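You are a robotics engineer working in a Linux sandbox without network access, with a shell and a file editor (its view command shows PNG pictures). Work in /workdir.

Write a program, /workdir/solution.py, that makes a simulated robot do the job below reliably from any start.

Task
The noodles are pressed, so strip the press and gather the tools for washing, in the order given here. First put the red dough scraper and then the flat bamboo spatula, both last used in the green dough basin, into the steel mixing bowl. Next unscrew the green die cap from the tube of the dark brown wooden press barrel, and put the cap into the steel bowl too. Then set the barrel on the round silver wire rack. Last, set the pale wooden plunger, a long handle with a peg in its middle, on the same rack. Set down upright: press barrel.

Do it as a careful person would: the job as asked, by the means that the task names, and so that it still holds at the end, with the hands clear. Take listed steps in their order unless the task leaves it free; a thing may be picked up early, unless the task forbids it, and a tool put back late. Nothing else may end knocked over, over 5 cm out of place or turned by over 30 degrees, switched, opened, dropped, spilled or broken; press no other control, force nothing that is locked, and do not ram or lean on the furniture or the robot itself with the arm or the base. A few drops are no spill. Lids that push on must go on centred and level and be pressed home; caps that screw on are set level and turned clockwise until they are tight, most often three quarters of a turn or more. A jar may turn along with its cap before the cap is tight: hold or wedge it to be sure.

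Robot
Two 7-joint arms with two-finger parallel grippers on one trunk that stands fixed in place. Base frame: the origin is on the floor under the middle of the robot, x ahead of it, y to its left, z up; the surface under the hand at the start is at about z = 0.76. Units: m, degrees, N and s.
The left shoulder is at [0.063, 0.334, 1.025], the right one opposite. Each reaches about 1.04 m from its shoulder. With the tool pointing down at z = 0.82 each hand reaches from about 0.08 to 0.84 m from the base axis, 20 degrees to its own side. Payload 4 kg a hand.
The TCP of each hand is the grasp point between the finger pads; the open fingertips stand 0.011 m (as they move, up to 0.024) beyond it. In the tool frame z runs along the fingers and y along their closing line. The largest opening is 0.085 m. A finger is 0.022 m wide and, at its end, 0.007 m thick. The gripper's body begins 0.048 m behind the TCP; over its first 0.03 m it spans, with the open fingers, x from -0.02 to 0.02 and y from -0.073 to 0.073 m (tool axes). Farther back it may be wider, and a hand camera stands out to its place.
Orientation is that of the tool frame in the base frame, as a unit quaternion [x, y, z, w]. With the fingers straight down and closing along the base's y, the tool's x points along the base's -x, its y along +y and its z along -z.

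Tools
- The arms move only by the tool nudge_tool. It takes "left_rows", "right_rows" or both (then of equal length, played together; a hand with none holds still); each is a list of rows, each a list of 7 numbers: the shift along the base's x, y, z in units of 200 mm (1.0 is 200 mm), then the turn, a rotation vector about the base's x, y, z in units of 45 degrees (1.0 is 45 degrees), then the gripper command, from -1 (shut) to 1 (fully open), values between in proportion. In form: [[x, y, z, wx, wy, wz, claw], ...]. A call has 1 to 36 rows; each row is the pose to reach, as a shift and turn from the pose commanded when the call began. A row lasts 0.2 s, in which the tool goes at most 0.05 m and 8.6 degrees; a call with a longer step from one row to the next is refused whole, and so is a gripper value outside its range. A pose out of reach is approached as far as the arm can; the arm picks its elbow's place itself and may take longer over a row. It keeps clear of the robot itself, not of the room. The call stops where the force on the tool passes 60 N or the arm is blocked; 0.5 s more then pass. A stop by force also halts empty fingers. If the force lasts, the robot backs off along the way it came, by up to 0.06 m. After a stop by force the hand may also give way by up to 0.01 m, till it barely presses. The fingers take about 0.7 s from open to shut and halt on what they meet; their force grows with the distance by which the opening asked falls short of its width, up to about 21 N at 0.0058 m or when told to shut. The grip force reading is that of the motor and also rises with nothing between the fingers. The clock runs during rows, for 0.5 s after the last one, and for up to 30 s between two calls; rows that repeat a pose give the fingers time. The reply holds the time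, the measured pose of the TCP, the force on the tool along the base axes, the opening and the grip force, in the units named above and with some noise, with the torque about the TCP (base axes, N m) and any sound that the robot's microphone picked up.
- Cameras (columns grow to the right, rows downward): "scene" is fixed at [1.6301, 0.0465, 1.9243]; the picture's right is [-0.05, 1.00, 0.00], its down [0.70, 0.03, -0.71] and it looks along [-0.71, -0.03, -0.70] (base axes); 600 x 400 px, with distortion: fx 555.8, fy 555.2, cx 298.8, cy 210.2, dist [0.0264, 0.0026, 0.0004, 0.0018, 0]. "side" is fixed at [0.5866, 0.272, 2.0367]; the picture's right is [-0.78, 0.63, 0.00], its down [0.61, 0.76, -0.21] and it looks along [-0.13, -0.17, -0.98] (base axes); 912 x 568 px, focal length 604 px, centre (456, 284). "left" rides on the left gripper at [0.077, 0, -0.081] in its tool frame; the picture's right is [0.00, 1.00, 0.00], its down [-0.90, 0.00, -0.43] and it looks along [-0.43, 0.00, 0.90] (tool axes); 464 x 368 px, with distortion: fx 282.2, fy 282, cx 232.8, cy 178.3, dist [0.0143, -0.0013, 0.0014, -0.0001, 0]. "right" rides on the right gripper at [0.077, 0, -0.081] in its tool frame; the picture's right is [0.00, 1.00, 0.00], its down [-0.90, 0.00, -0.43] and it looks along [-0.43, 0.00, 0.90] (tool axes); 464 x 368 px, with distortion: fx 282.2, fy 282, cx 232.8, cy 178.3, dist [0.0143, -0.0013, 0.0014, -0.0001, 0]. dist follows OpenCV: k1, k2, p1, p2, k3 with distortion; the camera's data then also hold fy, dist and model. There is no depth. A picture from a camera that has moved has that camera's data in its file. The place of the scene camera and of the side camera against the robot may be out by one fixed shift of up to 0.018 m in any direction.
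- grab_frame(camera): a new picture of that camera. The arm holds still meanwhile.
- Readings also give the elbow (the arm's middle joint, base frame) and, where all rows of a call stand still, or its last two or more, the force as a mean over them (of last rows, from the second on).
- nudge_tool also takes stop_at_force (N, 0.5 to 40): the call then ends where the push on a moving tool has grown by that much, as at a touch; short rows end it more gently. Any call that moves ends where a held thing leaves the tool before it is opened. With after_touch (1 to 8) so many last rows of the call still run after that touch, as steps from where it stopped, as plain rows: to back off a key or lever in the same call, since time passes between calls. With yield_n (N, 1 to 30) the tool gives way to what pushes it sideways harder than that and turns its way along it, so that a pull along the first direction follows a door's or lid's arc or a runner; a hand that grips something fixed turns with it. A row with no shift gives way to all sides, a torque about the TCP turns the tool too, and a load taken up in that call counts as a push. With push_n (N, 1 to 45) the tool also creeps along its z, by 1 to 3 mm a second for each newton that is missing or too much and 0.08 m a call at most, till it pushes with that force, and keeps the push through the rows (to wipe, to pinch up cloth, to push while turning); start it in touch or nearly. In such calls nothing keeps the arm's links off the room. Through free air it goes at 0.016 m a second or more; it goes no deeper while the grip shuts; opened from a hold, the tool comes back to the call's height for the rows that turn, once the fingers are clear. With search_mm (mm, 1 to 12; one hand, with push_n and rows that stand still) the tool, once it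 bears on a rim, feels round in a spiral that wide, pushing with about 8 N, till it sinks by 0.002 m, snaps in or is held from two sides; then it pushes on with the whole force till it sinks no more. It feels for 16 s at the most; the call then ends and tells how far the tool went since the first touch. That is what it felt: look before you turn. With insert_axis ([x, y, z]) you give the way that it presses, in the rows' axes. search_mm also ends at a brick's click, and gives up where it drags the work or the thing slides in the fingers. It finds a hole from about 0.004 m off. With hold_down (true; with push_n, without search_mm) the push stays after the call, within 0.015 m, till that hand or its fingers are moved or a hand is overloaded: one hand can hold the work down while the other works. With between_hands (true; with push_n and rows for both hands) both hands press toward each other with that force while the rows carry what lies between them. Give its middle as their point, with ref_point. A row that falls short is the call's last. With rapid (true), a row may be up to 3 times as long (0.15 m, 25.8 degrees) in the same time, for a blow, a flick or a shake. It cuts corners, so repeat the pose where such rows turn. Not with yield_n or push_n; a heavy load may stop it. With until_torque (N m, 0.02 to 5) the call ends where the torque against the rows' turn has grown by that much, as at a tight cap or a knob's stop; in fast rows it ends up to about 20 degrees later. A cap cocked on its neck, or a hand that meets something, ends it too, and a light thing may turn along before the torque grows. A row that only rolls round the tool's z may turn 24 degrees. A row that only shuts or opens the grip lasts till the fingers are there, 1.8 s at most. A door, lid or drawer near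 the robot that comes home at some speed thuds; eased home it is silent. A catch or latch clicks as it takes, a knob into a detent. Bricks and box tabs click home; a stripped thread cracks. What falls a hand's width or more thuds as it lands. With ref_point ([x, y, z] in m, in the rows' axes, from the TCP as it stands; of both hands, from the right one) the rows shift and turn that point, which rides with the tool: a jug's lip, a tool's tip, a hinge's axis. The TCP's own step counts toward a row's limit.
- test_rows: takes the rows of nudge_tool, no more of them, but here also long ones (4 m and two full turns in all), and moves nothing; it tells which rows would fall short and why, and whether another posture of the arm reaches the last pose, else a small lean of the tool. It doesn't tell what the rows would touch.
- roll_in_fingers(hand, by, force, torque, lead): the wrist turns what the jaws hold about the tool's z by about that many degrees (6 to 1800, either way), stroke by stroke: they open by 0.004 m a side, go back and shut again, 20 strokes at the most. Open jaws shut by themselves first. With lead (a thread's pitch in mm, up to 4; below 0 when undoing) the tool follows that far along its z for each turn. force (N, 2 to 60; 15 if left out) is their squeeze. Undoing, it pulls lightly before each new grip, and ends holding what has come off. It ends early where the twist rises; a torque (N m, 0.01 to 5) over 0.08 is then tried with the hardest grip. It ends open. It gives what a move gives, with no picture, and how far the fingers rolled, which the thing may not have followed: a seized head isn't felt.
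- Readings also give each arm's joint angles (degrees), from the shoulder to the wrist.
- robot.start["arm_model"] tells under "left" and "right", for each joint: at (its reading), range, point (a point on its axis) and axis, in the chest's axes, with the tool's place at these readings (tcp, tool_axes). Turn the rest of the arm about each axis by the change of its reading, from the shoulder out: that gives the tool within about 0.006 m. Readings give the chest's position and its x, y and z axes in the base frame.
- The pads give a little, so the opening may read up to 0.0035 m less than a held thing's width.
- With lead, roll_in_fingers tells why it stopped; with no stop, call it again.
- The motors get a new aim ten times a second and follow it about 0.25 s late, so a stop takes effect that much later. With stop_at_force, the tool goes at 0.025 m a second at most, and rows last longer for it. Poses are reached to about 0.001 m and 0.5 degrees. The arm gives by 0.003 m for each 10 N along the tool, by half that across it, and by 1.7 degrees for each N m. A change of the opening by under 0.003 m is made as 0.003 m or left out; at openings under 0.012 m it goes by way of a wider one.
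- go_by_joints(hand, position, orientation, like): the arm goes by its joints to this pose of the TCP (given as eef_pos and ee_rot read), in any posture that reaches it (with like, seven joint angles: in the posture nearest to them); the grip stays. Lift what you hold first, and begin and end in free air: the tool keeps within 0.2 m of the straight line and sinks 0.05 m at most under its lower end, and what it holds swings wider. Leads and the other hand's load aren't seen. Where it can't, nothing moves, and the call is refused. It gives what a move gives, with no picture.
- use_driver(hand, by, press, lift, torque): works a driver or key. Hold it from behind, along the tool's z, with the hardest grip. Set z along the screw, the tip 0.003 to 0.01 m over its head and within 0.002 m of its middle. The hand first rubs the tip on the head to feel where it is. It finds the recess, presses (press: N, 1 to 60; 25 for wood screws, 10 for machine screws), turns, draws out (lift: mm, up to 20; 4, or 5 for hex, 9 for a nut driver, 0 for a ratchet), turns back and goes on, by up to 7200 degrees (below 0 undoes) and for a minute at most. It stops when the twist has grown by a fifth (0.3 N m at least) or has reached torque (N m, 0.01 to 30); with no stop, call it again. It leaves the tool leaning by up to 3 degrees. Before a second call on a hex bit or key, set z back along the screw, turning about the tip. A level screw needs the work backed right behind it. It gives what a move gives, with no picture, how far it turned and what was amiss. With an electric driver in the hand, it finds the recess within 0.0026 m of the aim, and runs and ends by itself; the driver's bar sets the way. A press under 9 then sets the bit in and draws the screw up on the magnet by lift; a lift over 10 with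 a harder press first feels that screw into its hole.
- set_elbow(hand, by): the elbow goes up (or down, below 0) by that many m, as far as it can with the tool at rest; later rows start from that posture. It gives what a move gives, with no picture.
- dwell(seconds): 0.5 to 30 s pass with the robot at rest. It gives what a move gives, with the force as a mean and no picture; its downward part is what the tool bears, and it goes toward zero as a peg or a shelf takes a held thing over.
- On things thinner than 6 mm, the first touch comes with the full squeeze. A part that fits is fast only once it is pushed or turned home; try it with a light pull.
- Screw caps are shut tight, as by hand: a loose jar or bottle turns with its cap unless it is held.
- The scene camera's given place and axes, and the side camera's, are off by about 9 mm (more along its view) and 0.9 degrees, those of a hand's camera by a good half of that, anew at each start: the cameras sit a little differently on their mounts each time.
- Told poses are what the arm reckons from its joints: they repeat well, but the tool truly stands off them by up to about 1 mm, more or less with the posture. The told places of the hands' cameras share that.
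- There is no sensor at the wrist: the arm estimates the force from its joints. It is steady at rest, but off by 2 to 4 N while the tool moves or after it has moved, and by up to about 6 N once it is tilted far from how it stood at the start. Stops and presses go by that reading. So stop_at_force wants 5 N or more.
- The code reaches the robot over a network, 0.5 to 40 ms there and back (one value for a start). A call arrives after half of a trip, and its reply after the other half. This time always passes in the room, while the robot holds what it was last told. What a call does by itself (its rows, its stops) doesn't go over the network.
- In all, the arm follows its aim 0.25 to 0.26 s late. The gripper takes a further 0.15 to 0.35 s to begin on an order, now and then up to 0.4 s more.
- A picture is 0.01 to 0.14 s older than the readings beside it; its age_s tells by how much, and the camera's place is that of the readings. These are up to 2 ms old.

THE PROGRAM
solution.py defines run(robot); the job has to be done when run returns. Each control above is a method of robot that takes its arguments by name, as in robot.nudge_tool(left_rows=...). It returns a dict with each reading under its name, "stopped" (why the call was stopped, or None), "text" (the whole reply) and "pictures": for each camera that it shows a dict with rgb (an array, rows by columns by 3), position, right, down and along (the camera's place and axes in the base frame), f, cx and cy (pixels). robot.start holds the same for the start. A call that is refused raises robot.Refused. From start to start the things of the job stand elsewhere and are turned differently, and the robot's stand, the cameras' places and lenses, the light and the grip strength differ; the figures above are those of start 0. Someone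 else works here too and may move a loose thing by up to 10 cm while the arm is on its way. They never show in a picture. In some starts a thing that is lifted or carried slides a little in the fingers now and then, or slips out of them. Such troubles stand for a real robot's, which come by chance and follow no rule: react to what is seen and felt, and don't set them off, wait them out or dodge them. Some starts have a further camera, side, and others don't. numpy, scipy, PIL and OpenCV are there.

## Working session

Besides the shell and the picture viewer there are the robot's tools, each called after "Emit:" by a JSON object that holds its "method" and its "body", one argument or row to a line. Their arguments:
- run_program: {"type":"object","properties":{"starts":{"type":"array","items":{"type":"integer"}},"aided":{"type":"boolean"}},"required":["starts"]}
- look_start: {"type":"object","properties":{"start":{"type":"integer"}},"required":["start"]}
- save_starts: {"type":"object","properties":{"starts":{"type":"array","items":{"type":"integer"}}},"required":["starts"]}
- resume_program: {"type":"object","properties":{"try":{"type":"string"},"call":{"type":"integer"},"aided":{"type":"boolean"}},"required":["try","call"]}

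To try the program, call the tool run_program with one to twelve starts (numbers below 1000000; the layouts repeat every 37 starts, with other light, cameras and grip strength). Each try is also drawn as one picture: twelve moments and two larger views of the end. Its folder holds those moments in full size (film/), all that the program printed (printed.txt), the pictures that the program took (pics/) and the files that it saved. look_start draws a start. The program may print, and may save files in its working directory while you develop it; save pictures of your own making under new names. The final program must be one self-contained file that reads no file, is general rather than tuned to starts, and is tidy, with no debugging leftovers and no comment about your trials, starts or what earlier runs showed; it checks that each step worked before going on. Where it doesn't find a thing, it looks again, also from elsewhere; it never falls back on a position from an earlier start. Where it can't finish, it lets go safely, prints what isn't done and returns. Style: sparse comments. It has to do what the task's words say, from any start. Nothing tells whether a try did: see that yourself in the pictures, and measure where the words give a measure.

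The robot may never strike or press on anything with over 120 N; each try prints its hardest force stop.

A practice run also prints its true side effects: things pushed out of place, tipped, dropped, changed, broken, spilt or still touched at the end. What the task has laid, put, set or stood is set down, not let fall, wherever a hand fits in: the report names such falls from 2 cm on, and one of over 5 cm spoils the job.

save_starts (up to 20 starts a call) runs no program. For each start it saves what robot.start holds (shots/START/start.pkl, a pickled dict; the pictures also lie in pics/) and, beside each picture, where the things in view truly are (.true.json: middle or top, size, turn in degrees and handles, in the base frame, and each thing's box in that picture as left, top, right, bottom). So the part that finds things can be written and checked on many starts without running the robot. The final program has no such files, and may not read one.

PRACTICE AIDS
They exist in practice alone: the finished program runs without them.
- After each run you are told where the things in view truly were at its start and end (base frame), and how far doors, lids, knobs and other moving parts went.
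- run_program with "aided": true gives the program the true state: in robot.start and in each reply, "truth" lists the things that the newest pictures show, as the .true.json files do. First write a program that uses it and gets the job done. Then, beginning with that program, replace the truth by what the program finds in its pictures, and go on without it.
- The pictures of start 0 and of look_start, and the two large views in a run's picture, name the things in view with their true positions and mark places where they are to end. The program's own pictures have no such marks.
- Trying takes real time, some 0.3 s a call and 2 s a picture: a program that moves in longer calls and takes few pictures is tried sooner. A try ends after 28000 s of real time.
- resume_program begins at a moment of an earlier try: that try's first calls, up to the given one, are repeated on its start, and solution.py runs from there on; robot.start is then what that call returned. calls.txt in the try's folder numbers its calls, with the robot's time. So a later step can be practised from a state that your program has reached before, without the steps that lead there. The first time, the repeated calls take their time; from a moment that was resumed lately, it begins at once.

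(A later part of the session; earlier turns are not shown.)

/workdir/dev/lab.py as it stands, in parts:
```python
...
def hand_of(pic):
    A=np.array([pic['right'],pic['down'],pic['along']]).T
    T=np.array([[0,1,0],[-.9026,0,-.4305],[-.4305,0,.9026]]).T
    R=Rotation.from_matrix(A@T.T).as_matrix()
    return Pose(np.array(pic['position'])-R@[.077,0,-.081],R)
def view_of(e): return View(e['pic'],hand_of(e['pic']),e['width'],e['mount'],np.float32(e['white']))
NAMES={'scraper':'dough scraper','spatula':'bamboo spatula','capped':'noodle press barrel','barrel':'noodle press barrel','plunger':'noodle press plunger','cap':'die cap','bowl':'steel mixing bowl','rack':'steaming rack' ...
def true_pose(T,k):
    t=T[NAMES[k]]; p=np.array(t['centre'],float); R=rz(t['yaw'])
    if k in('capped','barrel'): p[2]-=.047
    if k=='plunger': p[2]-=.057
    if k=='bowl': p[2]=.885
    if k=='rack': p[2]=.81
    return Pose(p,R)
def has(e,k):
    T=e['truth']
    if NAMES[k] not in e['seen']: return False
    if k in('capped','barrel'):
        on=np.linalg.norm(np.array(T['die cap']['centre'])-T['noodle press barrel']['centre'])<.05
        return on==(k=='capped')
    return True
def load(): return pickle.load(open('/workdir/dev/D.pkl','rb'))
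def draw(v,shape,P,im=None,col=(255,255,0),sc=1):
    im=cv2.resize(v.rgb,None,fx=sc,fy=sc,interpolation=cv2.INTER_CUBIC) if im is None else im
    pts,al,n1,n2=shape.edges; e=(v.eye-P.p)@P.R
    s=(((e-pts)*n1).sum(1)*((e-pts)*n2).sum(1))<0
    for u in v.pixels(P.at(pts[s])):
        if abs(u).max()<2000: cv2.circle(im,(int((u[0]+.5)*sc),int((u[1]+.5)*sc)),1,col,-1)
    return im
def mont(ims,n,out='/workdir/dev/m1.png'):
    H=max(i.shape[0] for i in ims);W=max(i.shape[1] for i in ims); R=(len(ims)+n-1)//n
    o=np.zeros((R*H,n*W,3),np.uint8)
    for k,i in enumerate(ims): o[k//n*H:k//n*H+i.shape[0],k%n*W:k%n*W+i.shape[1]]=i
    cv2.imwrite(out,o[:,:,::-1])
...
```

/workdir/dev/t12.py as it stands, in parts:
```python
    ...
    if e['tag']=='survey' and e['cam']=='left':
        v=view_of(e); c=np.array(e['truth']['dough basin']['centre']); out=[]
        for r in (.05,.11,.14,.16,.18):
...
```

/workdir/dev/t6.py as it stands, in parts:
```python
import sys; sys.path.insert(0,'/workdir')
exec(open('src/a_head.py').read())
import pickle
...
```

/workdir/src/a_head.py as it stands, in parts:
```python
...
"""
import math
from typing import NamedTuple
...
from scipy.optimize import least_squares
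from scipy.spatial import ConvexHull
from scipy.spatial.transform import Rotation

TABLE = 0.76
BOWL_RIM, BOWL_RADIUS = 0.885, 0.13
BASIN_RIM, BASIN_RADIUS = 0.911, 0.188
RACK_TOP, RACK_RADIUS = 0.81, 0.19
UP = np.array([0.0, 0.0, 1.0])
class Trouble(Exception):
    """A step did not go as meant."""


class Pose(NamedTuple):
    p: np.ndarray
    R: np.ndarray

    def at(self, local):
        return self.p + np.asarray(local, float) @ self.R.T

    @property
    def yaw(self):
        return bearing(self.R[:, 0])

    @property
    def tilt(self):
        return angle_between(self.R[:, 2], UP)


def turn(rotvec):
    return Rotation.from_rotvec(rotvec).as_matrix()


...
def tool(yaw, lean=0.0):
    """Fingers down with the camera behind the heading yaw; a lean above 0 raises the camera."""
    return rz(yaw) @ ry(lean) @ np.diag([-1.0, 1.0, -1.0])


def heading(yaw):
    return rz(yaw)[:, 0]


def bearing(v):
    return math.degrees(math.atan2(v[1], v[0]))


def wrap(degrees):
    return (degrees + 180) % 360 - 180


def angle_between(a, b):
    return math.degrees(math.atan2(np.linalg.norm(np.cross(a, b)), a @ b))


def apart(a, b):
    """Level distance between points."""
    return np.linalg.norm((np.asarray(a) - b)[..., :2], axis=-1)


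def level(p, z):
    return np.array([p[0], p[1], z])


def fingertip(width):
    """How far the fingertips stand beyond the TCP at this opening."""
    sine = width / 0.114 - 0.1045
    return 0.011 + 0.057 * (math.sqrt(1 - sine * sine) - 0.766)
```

View /workdir/dev/m1.png

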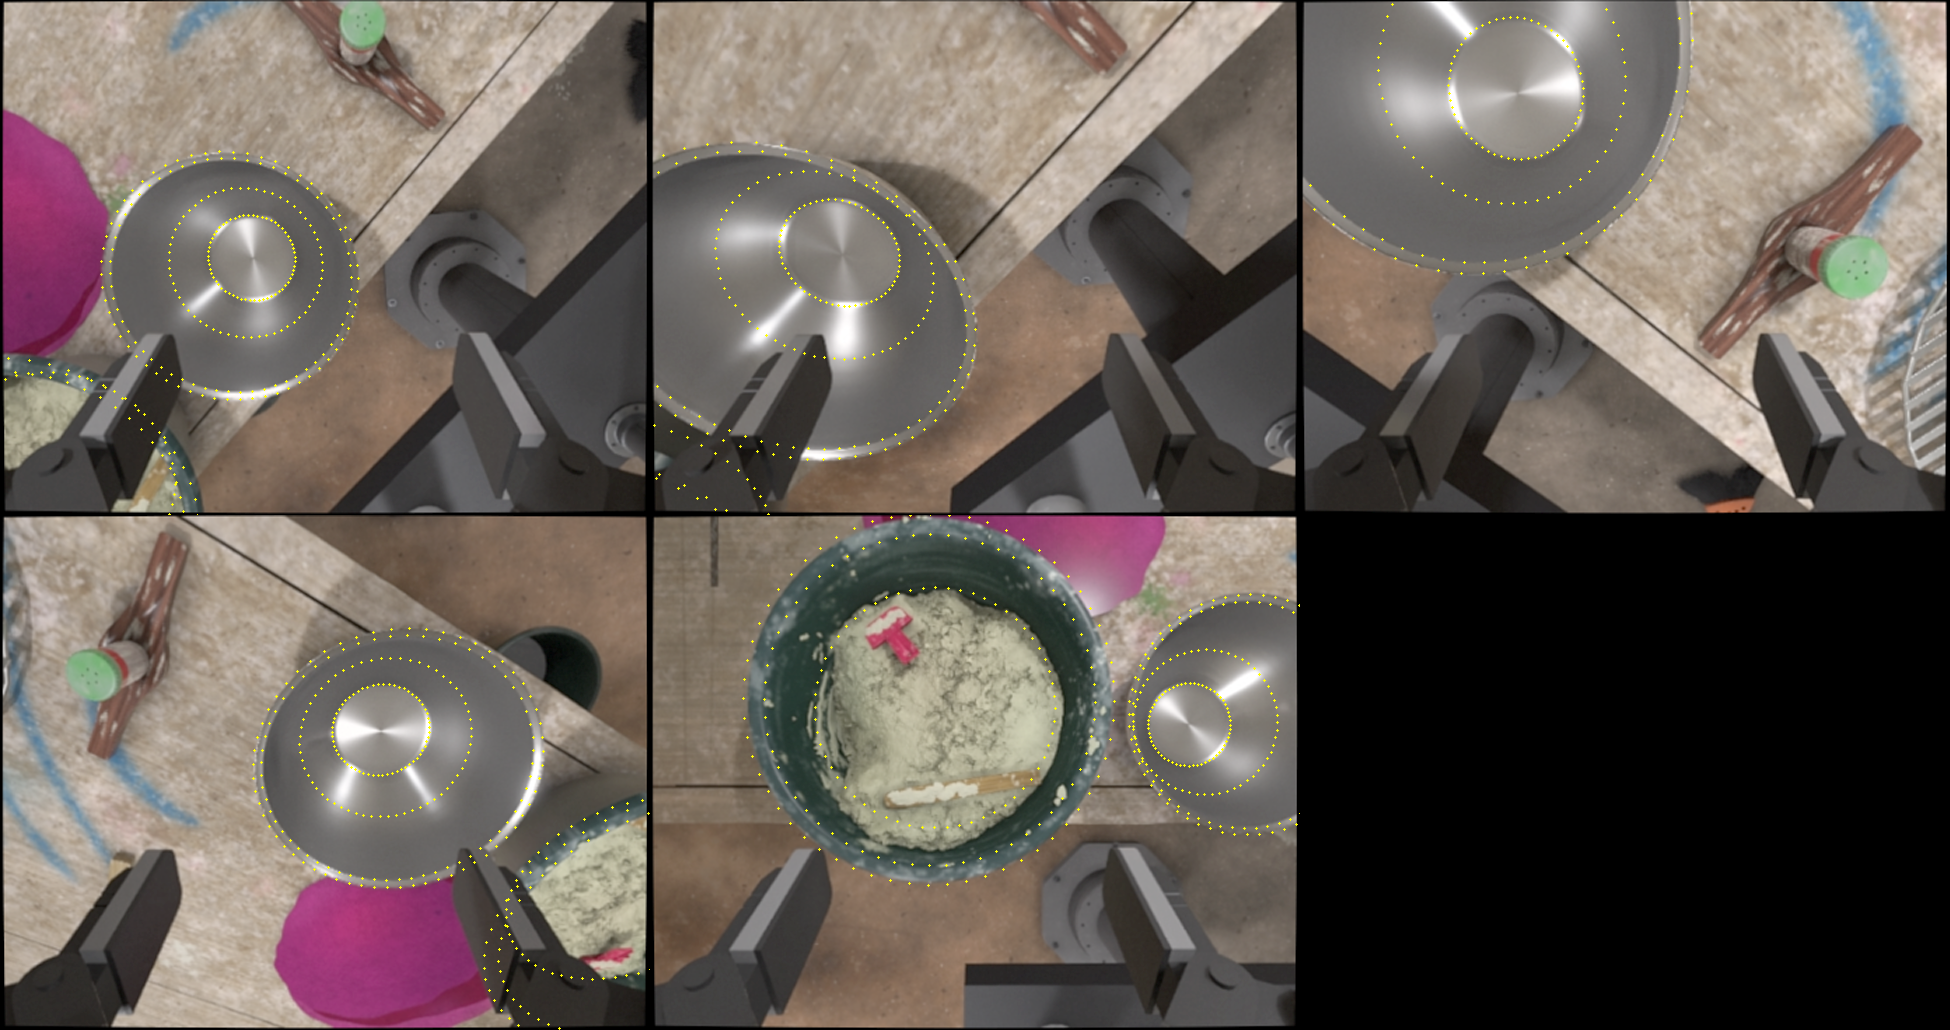

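```bash
cd /workdir
python - <<'EOF'
s=open('src/a_head.py').read()
s=s.replace("from scipy.spatial import ConvexHull\n","from scipy.spatial import ConvexHull, cKDTree\n")
s=s.replace('''BOWL_RIM, BOWL_RADIUS = 0.885, 0.13
''','''BOWL_FLOOR, BOWL_RIM, BOWL_RADIUS = 0.767, 0.885, 0.13
''')
s=s.replace('''    """A step did not go as meant."""
''','''    """The job cannot go on."""


class Setback(Trouble):
    """A step went wrong in a way that a fresh look and another attempt may mend."""
''')
s=s.replace('''    @property
    def yaw(self):''','''    def times(self, other):
        return Pose(self.at(other.p), self.R @ other.R)

    def inverse(self):
        return Pose(-self.p @ self.R, self.R.T)

    def shifted(self, by):
        return Pose(self.p + by, self.R)

    def at_height(self, z):
        return Pose(level(self.p, z), self.R)

    @property
    def yaw(self):''')
open('src/a_head.py','w').write(s)
EOF
cat > src/b_see.py <<'EOF'


# Seeing

# Middle and spread of (log brightness, log red/green, log green/blue), measured against the table.
COLOURS = {
    'red': ((-0.5, 1.25, -0.45), (0.7, 0.5, 0.35)),
    'green': ((-0.1, -0.42, 0.18), (0.7, 0.15, 0.16)),
    'basin': ((-0.9, -0.33, -0.02), (0.7, 0.15, 0.15)),
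    'bamboo': ((-0.2, 0.12, 0.38), (0.5, 0.13, 0.2)),
    'dark': ((-0.65, 0.27, 0.05), (0.5, 0.17, 0.15)),
    'wood': ((-0.1, 0.04, 0.14), (0.7, 0.12, 0.15)),
    'steel': ((-0.3, -0.08, -0.08), (0.7, 0.08, 0.09)),
}


class View:
    """A hand camera's picture without distortion, with the fingers masked out."""

    def __init__(self, picture, hand_pose, width):
        self.K = np.array([[picture['f'], 0, picture['cx']],
                           [0, picture.get('fy', picture['f']), picture['cy']], [0, 0, 1]])
        distortion = np.array(picture.get('dist', np.zeros(5)), float)
        self.rgb = cv2.undistort(np.ascontiguousarray(picture['rgb']), self.K, distortion)
        axes = np.array([picture['right'], picture['down'], picture['along']]).T
        self.told = Pose(np.array(picture['position'], float), Rotation.from_matrix(axes).as_matrix())
        self.adjust(np.zeros(6), None)
        self.clear = np.zeros(self.rgb.shape[:2], np.uint8)
        self.clear[4:-4, 4:-4] = 1
        end, inner = fingertip(width) + 0.002, width / 2 - 0.002
        section = [(0.013, inner, end), (0.013, inner + 0.012, end), (0.02, inner, -0.04), (0.02, 0.08, -0.04)]
        for side in (1, -1):
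            finger = hand_pose.at([(s * x, side * y, z) for x, y, z in section for s in (1, -1)])
            cv2.fillConvexPoly(self.clear, cv2.convexHull(self.pixels(finger).astype(np.int32)), 0)

    def adjust(self, mount, table_colour):
        """Apply the camera's mounting error (turn, shift) and its rendering of the table's colour."""
        self.eye, self.axes = self.told.at(mount[3:]), self.told.R @ turn(mount[:3])
        self.table_colour = table_colour
        self.maps = {}

    def pixels(self, points):
        seen = (points - self.eye) @ self.axes @ self.K.T
        return seen[..., :2] / np.maximum(seen[..., 2:], 1e-3)

    def on_table(self, pixels):
        rays = np.c_[pixels, np.ones(len(pixels))] @ (self.axes @ np.linalg.inv(self.K)).T
        return self.eye + rays * (TABLE - self.eye[2]) / np.minimum(rays[:, 2:], -1e-3)

    def map(self, kind, blur=0, surround=0):
        """Per-pixel evidence for a colour or for edges: smoothed, and less that of the surround (pixels)."""
        key = kind, blur, surround
        if key not in self.maps:
            if surround:
                around = np.maximum(cv2.blur(self.map(kind), (surround, surround)), 0)
                self.maps[key] = self.map(kind, blur) - 0.8 * around * self.clear
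            elif blur:
                self.maps[key] = cv2.GaussianBlur(self.map(kind), (0, 0), blur)
            else:
                maker = {'tones': self.tones, 'edges': self.edges, 'pale': self.pale}.get(kind)
                self.maps[key] = np.float32(maker() if maker else self.colour(kind))
        return self.maps[key]

    def tones(self):
        smooth = cv2.GaussianBlur(np.float32(self.rgb), (0, 0), 0.8)
        r, g, b = cv2.split(np.log((smooth + 4) / (self.table_colour + 4)))
        return cv2.merge([(r + g + b) / 3, r - g, g - b])

    def colour(self, name):
        middle, spread = np.float32(COLOURS[name])
        distance = np.linalg.norm((self.map('tones') - middle) / spread, axis=2)
        return np.clip(2 * (1.4 - distance), -0.6, 1) * self.clear

    def pale(self):
        """Pale wood differs from the table only by being yellower than what lies around it."""
        yellow = self.map('tones')[..., 2]
        span = 2 * int(self.K[0, 0] * 0.08 / (self.eye[2] - TABLE + 0.1)) + 1
        around = (cv2.medianBlur(np.uint8(np.clip(yellow * 200 + 128, 0, 255)), span) - 128.0) / 200
        return np.clip((yellow - around) / 0.04 - 1, -0.6, self.map('wood')) * self.clear

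    def edges(self):
        """Local edge strength as a vector at twice the gradient's angle."""
        tones = self.map('tones') * np.float32([1, 2, 2])
        gx, gy = (cv2.Sobel(tones, cv2.CV_32F, *d, scale=1 / 8) for d in ((1, 0), (0, 1)))
        field = np.dstack([(gx * gx - gy * gy).sum(2), (2 * gx * gy).sum(2)])
        energy = np.linalg.norm(field, axis=2) + 1e-9
        around = cv2.GaussianBlur(energy, (0, 0), 4) + 0.03 ** 2
        return field * (0.6 * self.clear / np.sqrt(energy * around))[..., None]


def mounting_error(views):
    """The turn and shift of a hand camera that make its views of the table's grain agree."""
    sift = cv2.SIFT_create(1500, contrastThreshold=0.01)
    features = []
    for view in views:
        keys, descriptors = sift.detectAndCompute(cv2.cvtColor(view.rgb, cv2.COLOR_RGB2GRAY), view.clear)
        if len(keys) > 1:
            features.append((view, np.array([key.pt for key in keys]) - 0.25, descriptors))
    pairs = []
    for (first, a, a_looks), (second, b, b_looks) in itertools.combinations(features, 2):
        matches = cv2.BFMatcher().knnMatch(a_looks, b_looks, k=2)
        i, j = np.array([(m.queryIdx, m.trainIdx) for m, rival in matches
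                         if m.distance < 0.85 * rival.distance], int).reshape(-1, 2).T
        near = apart(first.on_table(a[i]), second.on_table(b[j])) < 0.04
        pairs.append((first, a[i][near], second, b[j][near]))

    def gaps(mount):
        for view in views:
            view.adjust(mount, None)
        found = [(first.on_table(a) - second.on_table(b))[:, :2].ravel() for first, a, second, b in pairs]
        return np.concatenate(found + [mount * np.repeat([0.1, 0.2], 3)])

    mount = np.zeros(6)
    for scale in (0.008, 0.003, 0.001):
        mount = least_squares(gaps, mount, loss='cauchy', f_scale=scale, x_scale=0.01).x
    if np.sum(np.abs(gaps(mount)) < 0.001) < 100:
        raise Trouble('a hand camera sees too little of the table to be aligned')
    return mount


def half_octave(x):
    return 2 ** (round(2 * math.log2(x)) / 2)


class Shape:
    """A thing as convex parts (corners, colour), sampled on its faces and along its edges."""

    def __init__(self, *parts):
        rng = np.random.default_rng(0)
        hulls = [ConvexHull(corners) for corners, _ in parts]
        self.corners = np.vstack([corners for corners, _ in parts])
        self.size = float(np.ptp(self.corners, axis=0).max())
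        self.girth = ConvexHull(self.corners[:, :2]).area
        self.surround = 1.5 * float(np.ptp(self.corners[:, 1])) + 0.02

        def exposed(points, own):
            depths = [(points @ h.equations[:, :3].T + h.equations[:, 3]).max(1) for h in hulls if h is not own]
            return np.all(np.reshape(depths, (-1, len(points))) > 1e-4, axis=0)

        self.faces, edges = [], []
        for hull, (_, colour) in zip(hulls, parts):
            triangles, normals = hull.points[hull.simplices], hull.equations[:, :3]
            if colour:
                sides = triangles[:, 1:] - triangles[:, :1]
                areas = np.cumsum(np.linalg.norm(np.cross(sides[:, 0], sides[:, 1]), axis=1))
                count = round(500 * hull.area / sum(h.area for h, part in zip(hulls, parts) if part[1]))
                which = rng.permutation(np.searchsorted(areas, (np.arange(count) + 0.5) / count * areas[-1]))
                points = np.einsum('nk,nkj->nj', rng.dirichlet([1, 1, 1], count), triangles[which])
                keep = exposed(points, hull)
                self.faces.append((colour, np.float32(points[keep]), np.float32(normals[which][keep])))
            for (i, k), j in np.ndenumerate(hull.neighbors):
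                if j > i and normals[i] @ normals[j] < 0.9999:
                    a, b = np.delete(triangles[i], k, axis=0)
                    count = math.ceil(30 * np.linalg.norm(b - a) / self.size)
                    points = a + np.outer((np.arange(count) + 0.5) / count, b - a)
                    edges += [(p, (b - a) / count, normals[i], normals[j]) for p in points[exposed(points, hull)]]
        self.edges = np.float32(rng.permutation(edges)).transpose(1, 0, 2)
        self.top_area = sum(np.maximum(normals[:, 2], 0).sum() for _, _, normals in self.faces)
        self.points = np.vstack([self.edges[0]] + [points for _, points, _ in self.faces])

    def score(self, view, p, R, blur, stride):
        """How well each pose explains the picture, by colour and outline: 0 for none, about 1 at best."""
        camera = view.axes @ view.K.T
        M = np.float32(R.transpose(0, 2, 1) @ camera)
        offset = np.float32((p - view.eye) @ camera)[:, None]
        eye = np.float32(np.einsum('ni,nij->nj', view.eye - p, R))
        distance = np.linalg.norm(eye, axis=1)[:, None]
        scale = view.K[0, 0] / np.median(distance)
        blur, surround = half_octave(max(0.7, blur * scale)), int(half_octave(self.surround * scale)) | 1

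        def project(points):
            seen = points @ M + offset
            depth = np.maximum(seen[..., 2], 0.02)
            return seen[..., 0] / depth, seen[..., 1] / depth, depth

        def facing(points, normals):
            return (eye @ normals.T - (points * normals).sum(1)) / distance

        faces = 0
        for colour, points, normals in self.faces:
            u, v, _ = project(points[::stride])
            weight = np.maximum(facing(points[::stride], normals[::stride]), 0)
            faces += (weight * cv2.remap(view.map(colour, blur, surround), u, v, cv2.INTER_LINEAR)).sum(1)
        points, along, first, second = self.edges[:, ::stride]
        u, v, depth = project(points)
        du, dv, _ = project(points + along)
        du, dv = du - u, dv - v
        weight = depth / (np.hypot(du, dv) + 1e-6) * (facing(points, first) * facing(points, second) < 0)
        field = cv2.remap(view.map('edges', blur), u, v, cv2.INTER_LINEAR)
        outline = (weight * (field[..., 0] * (dv * dv - du * du) - field[..., 1] * 2 * du * dv)).sum(1)
        outline *= max(1, blur / 1.5) ** 0.5 / view.K[0, 0]
        return stride * (faces / self.top_area + outline / self.girth) / 2

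    def fit(self, views, p, R, freedom, step):
        """Refine the best of the seed poses, coarse to fine; returns a pose and its score."""
        rng = np.random.default_rng(0)

        def rate(p, R, stride):
            return np.concatenate([sum(self.score(view, p[i:i + 2000], R[i:i + 2000], step / 2, stride)
                                       for view in views) for i in range(0, len(p), 2000)]) / len(views)

        scores = rate(p, R, 4)
        lever = np.multiply(freedom, [1, 1, 1, 4 / self.size, 4 / self.size, 2.5 / self.size])
        for kept in (80, 60, 40, 30, 20, 12, 8, 6, 4, 3, 2, 2, 1, 1, 1, 1):
            best = np.argsort(-scores)[:kept]
            count = min(200, 900 // len(best))
            noise = rng.normal(size=(len(best), count, 6)) * lever * step * 0.6
            noise *= rng.random(noise.shape) < 0.7
            noise[:, 0] = 0
            p = (p[best, None] + noise[..., :3]).reshape(-1, 3)
            R = turn(noise[..., 3:].reshape(-1, 3)) @ np.repeat(R[best], count, axis=0)
            scores = rate(p, R, 2 if kept > 10 else 1)
            best = scores.reshape(-1, count).argmax(1) + count * np.arange(len(best))
            p, R, scores, step = p[best], R[best], scores[best], max(0.78 * step, 0.0005)
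        return Pose(p[0], R[0]), float(scores[0])

    def seeds(self, centre, reach):
        step = min(0.012, self.size / 8)
        count = int(np.clip(12 * (2 * reach / step) ** 2, 8000, 60000))
        rng = np.random.default_rng(0)
        p = centre + rng.uniform(-reach, reach, (count, 3)) * [1, 1, 0]
        return p, turn(np.outer(rng.uniform(0, 2 * math.pi, count), UP)), step

    def slide(self, views, pose, reach):
        """Search within reach of a pose, keeping its height and tilt."""
        p, R, step = self.seeds(pose.p, reach)
        p[0], R[0] = pose.p, np.eye(3)
        return self.fit(views, p, R @ pose.R, (1, 1, 0, 0, 0, 1), step)

    def tumble(self, views, spot, reach):
        """Search within reach of a spot, at any height and any way up."""
        p, R, step = self.seeds(spot, reach)
        rng = np.random.default_rng(1)
        p[:, 2] = rng.uniform(TABLE, BASIN_RIM, len(p))
        R[::2] = Rotation.from_quat(rng.normal(size=(len(R[::2]), 4))).as_matrix()
        return self.fit(views, p, R, (1, 1, 1, 1, 1, 1), step)

    def difference(self, a, b):
        """How far the thing's surface lies apart between two poses."""
        return cKDTree(a.at(self.points)).query(b.at(self.corners))[0].max()


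# The things

def prism(outline, bottom, top):
    return np.array([(x, s * y, z) for x, y in outline for s in (1, -1) for z in (bottom, top)])


def drum(radius, bottom, top, corners=9):
    angles = np.linspace(0, math.pi, corners)
    return prism(radius * np.c_[np.cos(angles), np.sin(angles)], bottom, top)


def wing(colour):
    bar, belly = [(0.13, 0.0125), (0.05, 0.016)], [(0.054, 0.016), (0.018, 0.031), (0.001, 0.035)]
    return [(prism(half + [(-x, y) for x, y in half], 0, 0.018), colour) for half in (bar, belly)]


def revolved(*profile):
    """Points on the surface that a (radius, height) profile sweeps about the vertical."""
    rings = np.vstack([np.linspace(a, b, int(math.dist(a, b) / 0.007) + 2) for a, b in zip(profile, profile[1:])])
    return np.array([level(r * heading(yaw), z) for r, z in rings for yaw in np.arange(0, 360, 0.4 / max(r, 0.01))])


@dataclass(eq=False)
class Thing:
    name: str
    hand: str
    shape: Shape
    least: float            # lowest score that counts as seen
    levels: tuple = ()      # heights at which it stands upright
    shell: np.ndarray = None
    hold: tuple = None      # the point to grip, with the fingertips bite beyond it
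    bite: float = 0.0
    opening: float = 0.0
    widths: tuple = ()      # range of the opening while it is held
    round: bool = False


TUBE = [(drum(0.019, 0.018, 0.066), 'steel'), (drum(0.019, 0.066, 0.085), 'red')]

BASIN = Thing('dough basin', 'left',
              Shape((drum(BASIN_RADIUS, -0.002, 0, 25), 'basin'), (drum(0.172, -0.006, -0.005, 25), None)),
              0.12, (BASIN_RIM,), revolved((0.12, -0.15), (0.148, -0.06), (0.172, -0.006), (BASIN_RADIUS, 0)))
BOWL = Thing('steel bowl', 'left',
             Shape((drum(BOWL_RADIUS, -0.002, 0, 25), 'steel'), (drum(0.124, -0.005, -0.004, 25), None)),
             0.2, (BOWL_RIM,), revolved((0.057, -0.118), (0.093, -0.08), (0.114, -0.04), (BOWL_RADIUS, 0)))
RACK = Thing('rack', 'right', Shape((drum(RACK_RADIUS, -0.004, 0, 25), 'steel')),
             0.15, (RACK_TOP,), revolved((0, 0), (RACK_RADIUS, 0), (RACK_RADIUS, -0.05)))
SCRAPER = Thing('scraper', 'left',
                Shape((prism([(-0.036, 0.023), (-0.032, 0.027), (-0.012, 0.029)], -0.016, -0.013), 'red'),
                      (prism([(-0.012, 0.03), (-0.009, 0.03)], -0.016, -0.005), 'red'),
                      (np.vstack([prism([(-0.009, 0.0095)], -0.014, -0.008),
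                                  prism([(0.035, 0.011)], 0.008, 0.014)]), 'red')),
                0.3, hold=(0.009, 0, -0.002), bite=0.009, opening=0.045, widths=(0.004, 0.036))
SPATULA = Thing('spatula', 'left',
                Shape((prism([(-0.091, 0.009), (0.06, 0.0108), (0.085, 0.009), (0.091, 0.003)],
                             -0.0025, 0.0025), 'bamboo')),
                0.22, hold=(0, 0, 0), bite=0.008, opening=0.04, widths=(0.003, 0.03))
CAP = Thing('die cap', 'right', Shape((drum(0.022, -0.006, 0.006), 'green')),
            0.35, hold=(0, 0, 0), bite=0.005, opening=0.062, widths=(0.008, 0.05), round=True)
CAPPED_BARREL = Thing('barrel', 'right', Shape(*wing('dark'), *TUBE, (drum(0.022, 0.085, 0.097), 'green')),
                      0.25, (TABLE,), hold=(0, 0, 0.091), bite=0.011, opening=0.07, widths=(0.03, 0.05), round=True)
BARREL = Thing('barrel', 'right', Shape(*wing('dark'), *TUBE, (drum(0.018, 0.085, 0.094), None)),
               0.2, (TABLE, RACK_TOP), hold=(0, 0, 0.08), bite=0.013, opening=0.07, widths=(0.03, 0.046), round=True)
PLUNGER = Thing('plunger', 'right', Shape(*wing('pale'), (drum(0.014, 0.018, 0.114), 'pale')),
                0.25, (TABLE, RACK_TOP), hold=(0, 0, 0.095), bite=0.013, opening=0.06, widths=(0.02, 0.036),
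                round=True)
EOF
sed -i 's/^import math$/import itertools\nimport math\nfrom dataclasses import dataclass/' src/a_head.py
cat > src/c_arm.py <<'EOF'


# The arms

CAMERA = np.array([0.077, 0, -0.081])
SIGHT = np.array([-0.267, 0, 0.964])  # through the middle of the picture's part that the fingers leave free


@functools.lru_cache(maxsize=None)
def gripper_points(millimetres):
    """Points that fill the fingers, body and camera at an opening, in the tool frame."""
    inner, end = millimetres / 2000, fingertip(millimetres / 1000)
    boxes = [((-0.011, 0.011), (inner, inner + 0.008), (-0.014, end)),
             ((-0.014, 0.014), (inner, inner + 0.022), (-0.035, -0.018)),
             ((-0.02, 0.02), (0, inner + 0.031), (-0.078, -0.04)),
             ((-0.04, 0.04), (0, 0.045), (-0.18, -0.08)),
             ((0.05, 0.095), (0, 0.025), (-0.11, -0.065))]
    half = np.vstack([list(itertools.product(*(np.linspace(a, b, int((b - a) / 0.014) + 2) for a, b in box)))
                      for box in boxes])
    return np.vstack([half, half * [1, -1, 1]])


class Chain:
    """Kinematics of one arm in the base frame; joint angles in degrees."""

    def __init__(self, start, hand):
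        model = start['arm_model'][hand]
        chest = Pose(np.array(start['chest position']), np.array(start['chest axes']).T)
        self.rest = np.array(model['at'])
        self.low, self.high = np.array(model['range']).T
        self.points = chest.at(model['point'])
        self.axes = np.array(model['axis']) @ chest.R.T
        self.axes /= np.linalg.norm(self.axes, axis=1)[:, None]
        self.tool = chest.times(Pose(model['tcp'], Rotation.from_matrix(np.array(model['tool_axes']).T).as_matrix()))

    def forward(self, q):
        """The tool's pose, and a point on each joint's axis and that axis."""
        link, points, axes = Pose(np.zeros(3), np.eye(3)), [], []
        for p, axis, angle in zip(self.points, self.axes, np.radians(q - self.rest)):
            points.append(link.at(p))
            axes.append(link.R @ axis)
            R = link.R @ cv2.Rodrigues(axis * angle)[0]
            link = Pose(points[-1] - R @ p, R)
        return link.times(self.tool), np.array(points), np.array(axes)

    def solve(self, goal, q, steps=40):
        """Joint angles near q that reach the goal with the elbow high, or None."""
        for i in range(steps):
            pose, points, axes = self.forward(q)
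            error = np.r_[goal.p - pose.p, 0.3 * cv2.Rodrigues(goal.R @ pose.R.T)[0].ravel()]
            J = np.vstack([np.cross(axes, pose.p - points).T, 0.3 * axes.T])
            inverse = J.T @ np.linalg.inv(J @ J.T + 1e-4 * np.eye(6))
            rise = np.r_[np.cross(axes[:3], points[3] - points[:3])[:, 2], np.zeros(4)]
            away = np.maximum(self.low + 20 - q, 0) - np.maximum(q - self.high + 20, 0)
            wish = (rise + 0.02 * away) * (i < steps - 8)
            change = np.degrees(inverse @ error + wish - inverse @ (J @ wish))
            q = np.clip(q + change * min(1, 20 / (np.abs(change).max() + 1e-9)), self.low, self.high)
            if np.abs(change).max() < 0.05:
                break
        return q if np.linalg.norm(error) < 0.002 else None

    def links(self, q):
        """Points along the middle of the upper arm, the forearm and the wrist."""
        pose, points, _ = self.forward(q)
        joints = [points[1], points[3], points[5], pose.at([0, 0, -0.16])]
        return np.vstack([np.linspace(a, b, 10) for a, b in zip(joints, joints[1:])])


class Hand:
    """One arm with its gripper and camera; readings is shared between the hands."""

    def __init__(self, robot, name, readings):
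        self.robot, self.name, self.readings = robot, name, readings
        self.side = 1 if name == 'left' else -1
        self.chain = Chain(robot.start, name)
        self.claw = 1.0
        self.mount, self.table_colour = np.zeros(6), None
        self.load, self.load_pose = None, None

    def read(self, what):
        return np.array(self.readings[f'{self.name}_{what}'])

    @property
    def pose(self):
        return Pose(self.read('eef_pos'), Rotation.from_quat(self.read('ee_rot')).as_matrix())

    @property
    def width(self):
        return float(np.clip(self.read('gripper_width'), 0, 0.085))

    def azimuth(self, p):
        return bearing(p - self.chain.points[1])

    def split(self, pose):
        """A tool's orientation as its swing from straight down and its twist, unwrapped about the arm's line."""
        axis = np.cross(-UP, pose.R[:, 2])
        swing = axis / max(np.linalg.norm(axis), 1e-9) * math.radians(angle_between(-UP, pose.R[:, 2]))
        line = self.azimuth(pose.at([0, 0, -0.3]))
        return swing, line, (bearing(-(turn(-swing) @ pose.R)[:, 0]) - line) % 360 - 180

    def posture(self, pose):
        """Joint angles that reach the pose with some travel to spare, or None."""
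        _, line, twist = self.split(pose)
        if abs(twist) > 160 or np.linalg.norm(pose.at([0, 0, -0.25]) - self.chain.points[1]) > 0.85:
            return None
        q = self.chain.solve(pose, np.array([-self.side * line, 35, 0, 85, 0, 60, -self.side * twist]))
        if q is not None and q[3] > 32 and np.minimum(q - self.chain.low, self.chain.high - q).min() > 8:
            return q
        return None

    def path(self, start, goal, step=0.035):
        """Poses along the straight way, twisting the way round that the last joint allows."""
        (swing, line, twist), (goal_swing, goal_line, goal_twist) = self.split(start), self.split(goal)
        q = self.read('joint angles')
        if q[5] < 25 or abs(q[4]) > 110:
            goal_twist = twist + wrap(goal_twist - twist)
        elif abs(wrap(twist + self.side * q[6])) < 90:
            twist = wrap(twist + self.side * q[6]) - self.side * q[6]
        yaw, spin = line + twist + 180, wrap(goal_line - line) + goal_twist - twist
        shift, lean = goal.p - start.p, goal_swing - swing
        count = math.ceil(max(np.linalg.norm(shift) / step, (abs(spin) + np.degrees(np.linalg.norm(lean))) / 8, 1))
        return [Pose(start.p + shift * t, turn(swing + lean * t) @ tool(yaw + spin * t))
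                for t in np.arange(1, count + 1) / count]

    def command(self, control, **arguments):
        """Call a control, note its readings and return why it stopped, if it did."""
        reply = getattr(self.robot, control)(**arguments)
        self.readings.update(reply)
        return reply['stopped']

    def holds(self, thing):
        return thing.widths[0] < self.width < thing.widths[1]

    def check_load(self):
        if self.load and not self.holds(self.load):
            raise Setback(f'the {self.load.name} slipped out')

    def move(self, goal, step=0.035, stop_at_force=None):
        """Go straight to the goal; with stop_at_force, True if something was met on the way."""
        guard = {'stop_at_force': stop_at_force} if stop_at_force else {}
        for _ in range(8):
            start = self.pose
            poses = self.path(start, goal, step)
            rows = [[*((pose.p - start.p) / 0.2).tolist(),
                     *(Rotation.from_matrix(pose.R @ start.R.T).as_rotvec(degrees=True) / 45).tolist(), self.claw]
                    for pose in poses[:36]]
            stopped = self.command('nudge_tool', **{self.name + '_rows': rows}, **guard)
            if stopped and 'left the tool' in stopped:
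                self.command('dwell', seconds=1)
                self.check_load()
                continue
            self.check_load()
            if stopped and guard:
                return True
            if stopped:
                raise Setback(f'the {self.name} hand was stopped on its way')
            if len(poses) <= 36:
                break
        if np.linalg.norm(self.pose.p - goal.p) > 0.006 or Rotation.from_matrix(self.pose.R @ goal.R.T).magnitude() > 0.05:
            raise FellShort(f'the {self.name} hand fell short')
        return False

    def touch(self, goal, slack):
        """Creep to the goal and on by slack until something is met; an early touch is felt twice."""
        way = (goal.p - self.pose.p) / np.linalg.norm(goal.p - self.pose.p)
        last = math.inf
        while self.move(goal.shifted(way * slack), step=0.004, stop_at_force=5):
            left = (goal.p - self.pose.p) @ way
            if left < 0.008 or last - left < 0.004:
                return True
            last = left
            self.move(self.pose.shifted(-way * 0.005))
        return False

    def jump(self, goal):
        """Go by the joints, into the posture with the elbow high."""
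        q = self.posture(goal)
        self.command('go_by_joints', hand=self.name, position=goal.p.tolist(),
                     orientation=Rotation.from_matrix(goal.R).as_quat().tolist(),
                     **({} if q is None else {'like': q.tolist()}))
        self.check_load()

    def grip(self, width):
        self.claw = float(np.clip(width / 0.0425 - 1, -1, 1))
        self.command('nudge_tool', **{self.name + '_rows': [[0, 0, 0, 0, 0, 0, self.claw]]})

    def view(self):
        view = View(self.robot.grab_frame(camera=self.name)['pictures'][self.name], self.pose, self.width)
        view.adjust(self.mount, self.table_colour)
        return view

    def aim(self, spot, height, twist=0, aside=(0,)):
        """Poses that show a spot to the camera from a height, as nearly from above as the arm can."""
        for lean in (15, 30, 45, 55, 65):
            R = tool(self.azimuth(spot) + 180 + twist, lean)
            sight = R @ SIGHT
            p = spot + sight * (height - spot[2]) / sight[2] - R @ CAMERA
            poses = [Pose(p + R[:, 1] * offset, R) for offset in aside]
            if all(self.posture(pose) is not None for pose in poses):
                return poses
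        return []
EOF
sed -i 's/^import itertools$/import functools\nimport itertools/' src/a_head.py
python - <<'EOF'
s=open('/workdir/src/a_head.py').read()
s=s.replace('''class Pose(NamedTuple):''','''class FellShort(Setback):
    """The arm did not get to where it was sent."""


class Pose(NamedTuple):''')
open('/workdir/src/a_head.py','w').write(s)
EOF
```

```text
(no output)
```

```bash
cd /workdir; python - <<'EOF'
s=open('src/b_see.py').read()
a=s.index("    def difference(self, a, b):"); b=s.index("# The things")
s=s[:a]+'''    def difference(self, a, b):
        """By how much the thing's outline differs between two poses."""
        directions = np.array([d / np.linalg.norm(d) for d in itertools.product((-1, 0, 1), repeat=3) if any(d)])
        first, second = ((pose.at(self.corners) @ directions.T).max(0) for pose in (a, b))
        return np.abs(first - second).max()


'''+s[b:]
a=s.index("TUBE = [(drum"); b=s.index("BASIN = Thing")
s=s[:a]+s[b:]
a=s.index("CAPPED_BARREL = Thing"); b=s.index("PLUNGER = Thing")
s=s[:a]+'''BARREL = Thing('barrel', 'right',
               Shape(*wing('dark'), (drum(0.019, 0.018, 0.066), 'steel'), (drum(0.019, 0.066, 0.085), 'red'),
                     (drum(0.018, 0.085, 0.094), None), (drum(0.022, 0.0955, 0.097), None)),
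               0.2, (TABLE, RACK_TOP), hold=(0, 0, 0.08), bite=0.013, opening=0.07, widths=(0.03, 0.05), round=True)
'''+s[b:]
s=s.replace("bite=0.005, opening=0.062","bite=0.005, opening=0.058")
open('src/b_see.py','w').write(s)
s=open('dev/lab.py').read()
s=s.replace("def view_of(e): return View(e['pic'],hand_of(e['pic']),e['width'],e['mount'],np.float32(e['white']))","def view_of(e):\n    v=View(e['pic'],hand_of(e['pic']),e['width']); v.adjust(e['mount'],np.float32(e['white'])); return v\nCAPPED=BARREL")
s=s.replace("'rack':'steaming rack'}","'rack':'steaming rack','basin':'dough basin'}").replace("    if k=='rack': p[2]=.81\n","    if k=='rack': p[2]=.81\n    if k=='basin': p[2]=.911\n")
open('dev/lab.py','w').write(s)
EOF
cat > dev/t9.py <<'EOF'
exec(open('/workdir/dev/lab.py').read())
D=load(); k=sys.argv[1]; S=globals()[k.upper()].shape; ims=[]; minvis=float(sys.argv[2]) if len(sys.argv)>2 else .4
for e in D:
    if e['tag']=='hold' or not has(e,k) or e['truth'][NAMES[k]]['tilt']>2: continue
    v=view_of(e); P=true_pose(e['truth'],k)
    if k in('capped','barrel','plunger') and P.p[2]>.765: continue
    uv=v.pixels(P.at(S.edges[0])).round().astype(int); ok=(uv>0).all(1)&(uv<[463,367]).all(1); vis=v.clear[uv[ok,1],uv[ok,0]].sum()/len(uv)
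    if vis<minvis: continue
    c=v.on_table(np.array([[232,150]]))[0]; t=time.time()
    F,q=S.slide([v],Pose(level(c,P.p[2]),np.eye(3)),min(.45,.9*(v.eye[2]-TABLE))); t=time.time()-t
    err=np.linalg.norm(F.p-P.p)*1000
    qt=S.fit([v],P.p[None],P.R[None],(1,1,0,0,0,1),.002)[1]
    print(e['run'][9:],e['cam'][0],e['tag'][-12:].ljust(12),'vis %.2f d %.2f q %.2f (true %.2f) err %.1f yaw %.1f t %.1f'%(vis,np.linalg.norm(v.eye-P.p),q,qt,err,(F.yaw-P.yaw+90)%180-90 if k not in('bowl','rack','basin') else 0,t),'<<<' if err>8 else '')
    if err>8: ims.append(draw(v,S,F))
if ims: mont(ims[:16],4)
EOF
f() { python dev/t9.py $1 $2 > /tmp/o_$1.txt; echo == $1 $(wc -l < /tmp/o_$1.txt); awk -v L=$3 '{for(i=1;i<=NF;i++){if($i=="err")e=$(i+1); if($i=="q")q=$(i+1)}; if(e>3||q<L)print}' /tmp/o_$1.txt; }
(f capped .4 .3; f barrel .4 .3) > /tmp/a.txt & (f rack .1 .25; f basin .4 1) > /tmp/b.txt; wait; cat /tmp/a.txt /tmp/b.txt
```

```text
== capped 62
14 l cal          vis 0.56 d 0.35 q 0.23 (true 0.23) err 1.1 yaw 0.7 t 0.9 
14 r cal          vis 0.91 d 0.46 q 0.25 (true 0.25) err 0.1 yaw -0.8 t 1.3 
32 r cal          vis 1.00 d 0.35 q 0.20 (true 0.38) err 256.7 yaw 77.0 t 0.4 <<<
5 r survey       vis 1.00 d 0.63 q 0.59 (true 0.59) err 4.9 yaw 0.1 t 1.3 
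5 r cal          vis 1.00 d 0.52 q 0.63 (true 0.63) err 3.8 yaw 0.2 t 1.5 
5 r cal          vis 1.00 d 0.47 q 0.64 (true 0.64) err 3.4 yaw 0.1 t 1.3 
8 r survey       vis 0.64 d 0.61 q 0.41 (true 0.41) err 4.1 yaw 0.1 t 1.2 
== barrel 21
32 r cap off      vis 0.93 d 0.30 q 0.27 (true 0.22) err 2.3 yaw -0.1 t 1.0 
5 r  barrel near vis 0.91 d 0.26 q 0.50 (true 0.36) err 13.0 yaw 2.2 t 0.4 <<<
== rack 72
14 r cal          vis 0.21 d 0.43 q 0.11 (true 0.10) err 125.5 yaw 0.0 t 0.6 <<<
14 r cal          vis 0.23 d 0.39 q 0.10 (true 0.09) err 0.7 yaw 0.0 t 0.6 
14 r rack         vis 0.23 d 0.21 q 0.09 (true 0.08) err 1.9 yaw 0.0 t 0.4 
14 r ress plunger vis 0.14 d 0.51 q 0.09 (true 0.08) err 113.0 yaw 0.0 t 0.7 <<<
14 r plunger near vis 0.13 d 0.47 q 0.03 (true 0.05) err 242.2 yaw 0.0 t 0.6 <<<
14 r rack         vis 0.22 d 0.22 q 0.06 (true 0.03) err 168.1 yaw 0.0 t 0.6 <<<
14 r placed       vis 0.62 d 0.34 q 0.23 (true 0.21) err 1.3 yaw 0.0 t 0.8 
3 r cal          vis 0.12 d 0.51 q 0.09 (true 0.06) err 167.2 yaw 0.0 t 0.7 <<<
3 r press barrel vis 0.21 d 0.47 q 0.07 (true 0.07) err 163.1 yaw 0.0 t 0.8 <<<
3 r press barrel vis 0.12 d 0.48 q 0.10 (true 0.06) err 196.2 yaw 0.0 t 0.4 <<<
3 r cap          vis 0.15 d 0.46 q 0.06 (true 0.05) err 187.6 yaw 0.0 t 0.3 <<<
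3 r press barrel vis 0.23 d 0.47 q 0.06 (true 0.07) err 182.2 yaw 0.0 t 0.7 <<<
3 r rack         vis 0.24 d 0.22 q 0.10 (true 0.08) err 2.2 yaw 0.0 t 1.0 
3 r ress plunger vis 0.15 d 0.52 q 0.10 (true 0.10) err 184.3 yaw 0.0 t 1.1 <<<
3 r plunger near vis 0.15 d 0.48 q 0.04 (true 0.05) err 375.1 yaw 0.0 t 0.9 <<<
3 r rack         vis 0.24 d 0.23 q 0.06 (true 0.03) err 283.2 yaw 0.0 t 1.0 <<<
3 r placed       vis 0.63 d 0.35 q 0.22 (true 0.22) err 2.0 yaw 0.0 t 1.3 
32 r cal          vis 0.29 d 0.41 q 0.12 (true 0.11) err 2.0 yaw 0.0 t 1.1 
32 r cal          vis 0.25 d 0.39 q 0.10 (true 0.09) err 3.1 yaw 0.0 t 1.1 
32 r press barrel vis 0.23 d 0.39 q 0.09 (true 0.09) err 1.5 yaw 0.0 t 1.1 
32 r cap          vis 0.20 d 0.37 q 0.07 (true 0.08) err 79.6 yaw 0.0 t 0.6 <<<
32 r cap off      vis 0.23 d 0.37 q 0.07 (true 0.09) err 77.2 yaw 0.0 t 0.6 <<<
4 r cal          vis 0.14 d 0.50 q 0.10 (true 0.08) err 238.6 yaw 0.0 t 0.6 <<<
4 r cal          vis 0.15 d 0.45 q 0.05 (true 0.05) err 215.3 yaw 0.0 t 0.7 <<<
4 r press barrel vis 0.21 d 0.42 q 0.10 (true 0.09) err 210.8 yaw 0.0 t 0.7 <<<
4 r press barrel vis 0.30 d 0.40 q 0.09 (true 0.09) err 165.6 yaw 0.0 t 0.7 <<<
4 r cap          vis 0.17 d 0.40 q 0.09 (true 0.08) err 192.6 yaw 0.0 t 0.7 <<<
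4 r cap off      vis 0.12 d 0.36 q 0.07 (true 0.05) err 239.7 yaw 0.0 t 0.7 <<<
4 r press barrel vis 0.19 d 0.42 q 0.10 (true 0.09) err 150.4 yaw 0.0 t 0.5 <<<
4 r  barrel near vis 0.10 d 0.37 q 0.05 (true 0.05) err 173.3 yaw 0.0 t 0.3 <<<
4 r rack         vis 0.23 d 0.22 q 0.07 (true 0.06) err 163.3 yaw 0.0 t 0.3 <<<
4 r placed       vis 0.57 d 0.34 q 0.24 (true 0.21) err 1.0 yaw 0.0 t 0.4 
4 r rack         vis 0.24 d 0.23 q 0.07 (true 0.02) err 186.1 yaw 0.0 t 0.3 <<<
4 r placed       vis 0.64 d 0.35 q 0.18 (true 0.15) err 0.6 yaw 0.0 t 0.6 
5 r press barrel vis 0.15 d 0.47 q 0.13 (true 0.08) err 195.3 yaw 0.0 t 0.6 <<<
5 r cap          vis 0.13 d 0.45 q 0.11 (true 0.06) err 208.9 yaw 0.0 t 0.6 <<<
5 r press barrel vis 0.18 d 0.46 q 0.12 (true 0.10) err 195.3 yaw 0.0 t 0.6 <<<
5 r press barrel vis 0.16 d 0.49 q 0.10 (true 0.04) err 721.3 yaw 0.0 t 0.7 <<<
5 r rack         vis 0.15 d 0.34 q 0.10 (true 0.07) err 150.6 yaw 0.0 t 0.6 <<<
5 r press barrel vis 0.26 d 0.43 q 0.12 (true 0.11) err 144.5 yaw 0.0 t 0.7 <<<
5 r  barrel near vis 0.12 d 0.38 q 0.06 (true 0.05) err 138.8 yaw 0.0 t 0.4 <<<
5 r rack         vis 0.24 d 0.23 q 0.12 (true 0.10) err 3.1 yaw 0.0 t 0.4 
5 r ress plunger vis 0.11 d 0.51 q 0.12 (true 0.05) err 310.7 yaw 0.0 t 0.4 <<<
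5 r rack         vis 0.25 d 0.24 q 0.09 (true 0.06) err 177.6 yaw 0.0 t 0.8 <<<
8 r cal          vis 0.17 d 0.48 q 0.10 (true 0.10) err 108.7 yaw 0.0 t 0.6 <<<
8 r cal          vis 0.14 d 0.44 q 0.07 (true 0.06) err 669.3 yaw 0.0 t 0.5 <<<
8 r press barrel vis 0.13 d 0.40 q 0.11 (true 0.05) err 618.0 yaw 0.0 t 0.9 <<<
8 r cap          vis 0.11 d 0.38 q 0.05 (true 0.04) err 493.6 yaw 0.0 t 0.7 <<<
8 r cap off      vis 0.17 d 0.39 q 0.05 (true 0.06) err 297.9 yaw 0.0 t 0.7 <<<
8 r rack         vis 0.25 d 0.22 q 0.10 (true 0.09) err 158.2 yaw 0.0 t 0.7 <<<
8 r ress plunger vis 0.42 d 0.47 q 0.18 (true 0.18) err 2.9 yaw 0.0 t 0.7 
8 r plunger near vis 0.16 d 0.43 q 0.06 (true 0.06) err 242.2 yaw 0.0 t 0.6 <<<
8 r rack         vis 0.24 d 0.24 q 0.10 (true 0.06) err 178.9 yaw 0.0 t 0.7 <<<
== basin 6
14 l survey       vis 0.80 d 0.41 q 0.31 (true 0.30) err 4.1 yaw 0.0 t 2.3 
3 l survey       vis 0.45 d 0.40 q 0.16 (true 0.16) err 2.7 yaw 0.0 t 1.9 
32 l survey       vis 0.92 d 0.41 q 0.34 (true 0.32) err 3.4 yaw 0.0 t 2.0 
4 l survey       vis 0.83 d 0.39 q 0.36 (true 0.37) err 1.0 yaw 0.0 t 1.9 
5 l survey       vis 0.77 d 0.40 q 0.33 (true 0.33) err 4.8 yaw 0.0 t 0.8 
8 l survey       vis 0.82 d 0.40 q 0.26 (true 0.25) err 3.9 yaw 0.0 t 0.7 
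```

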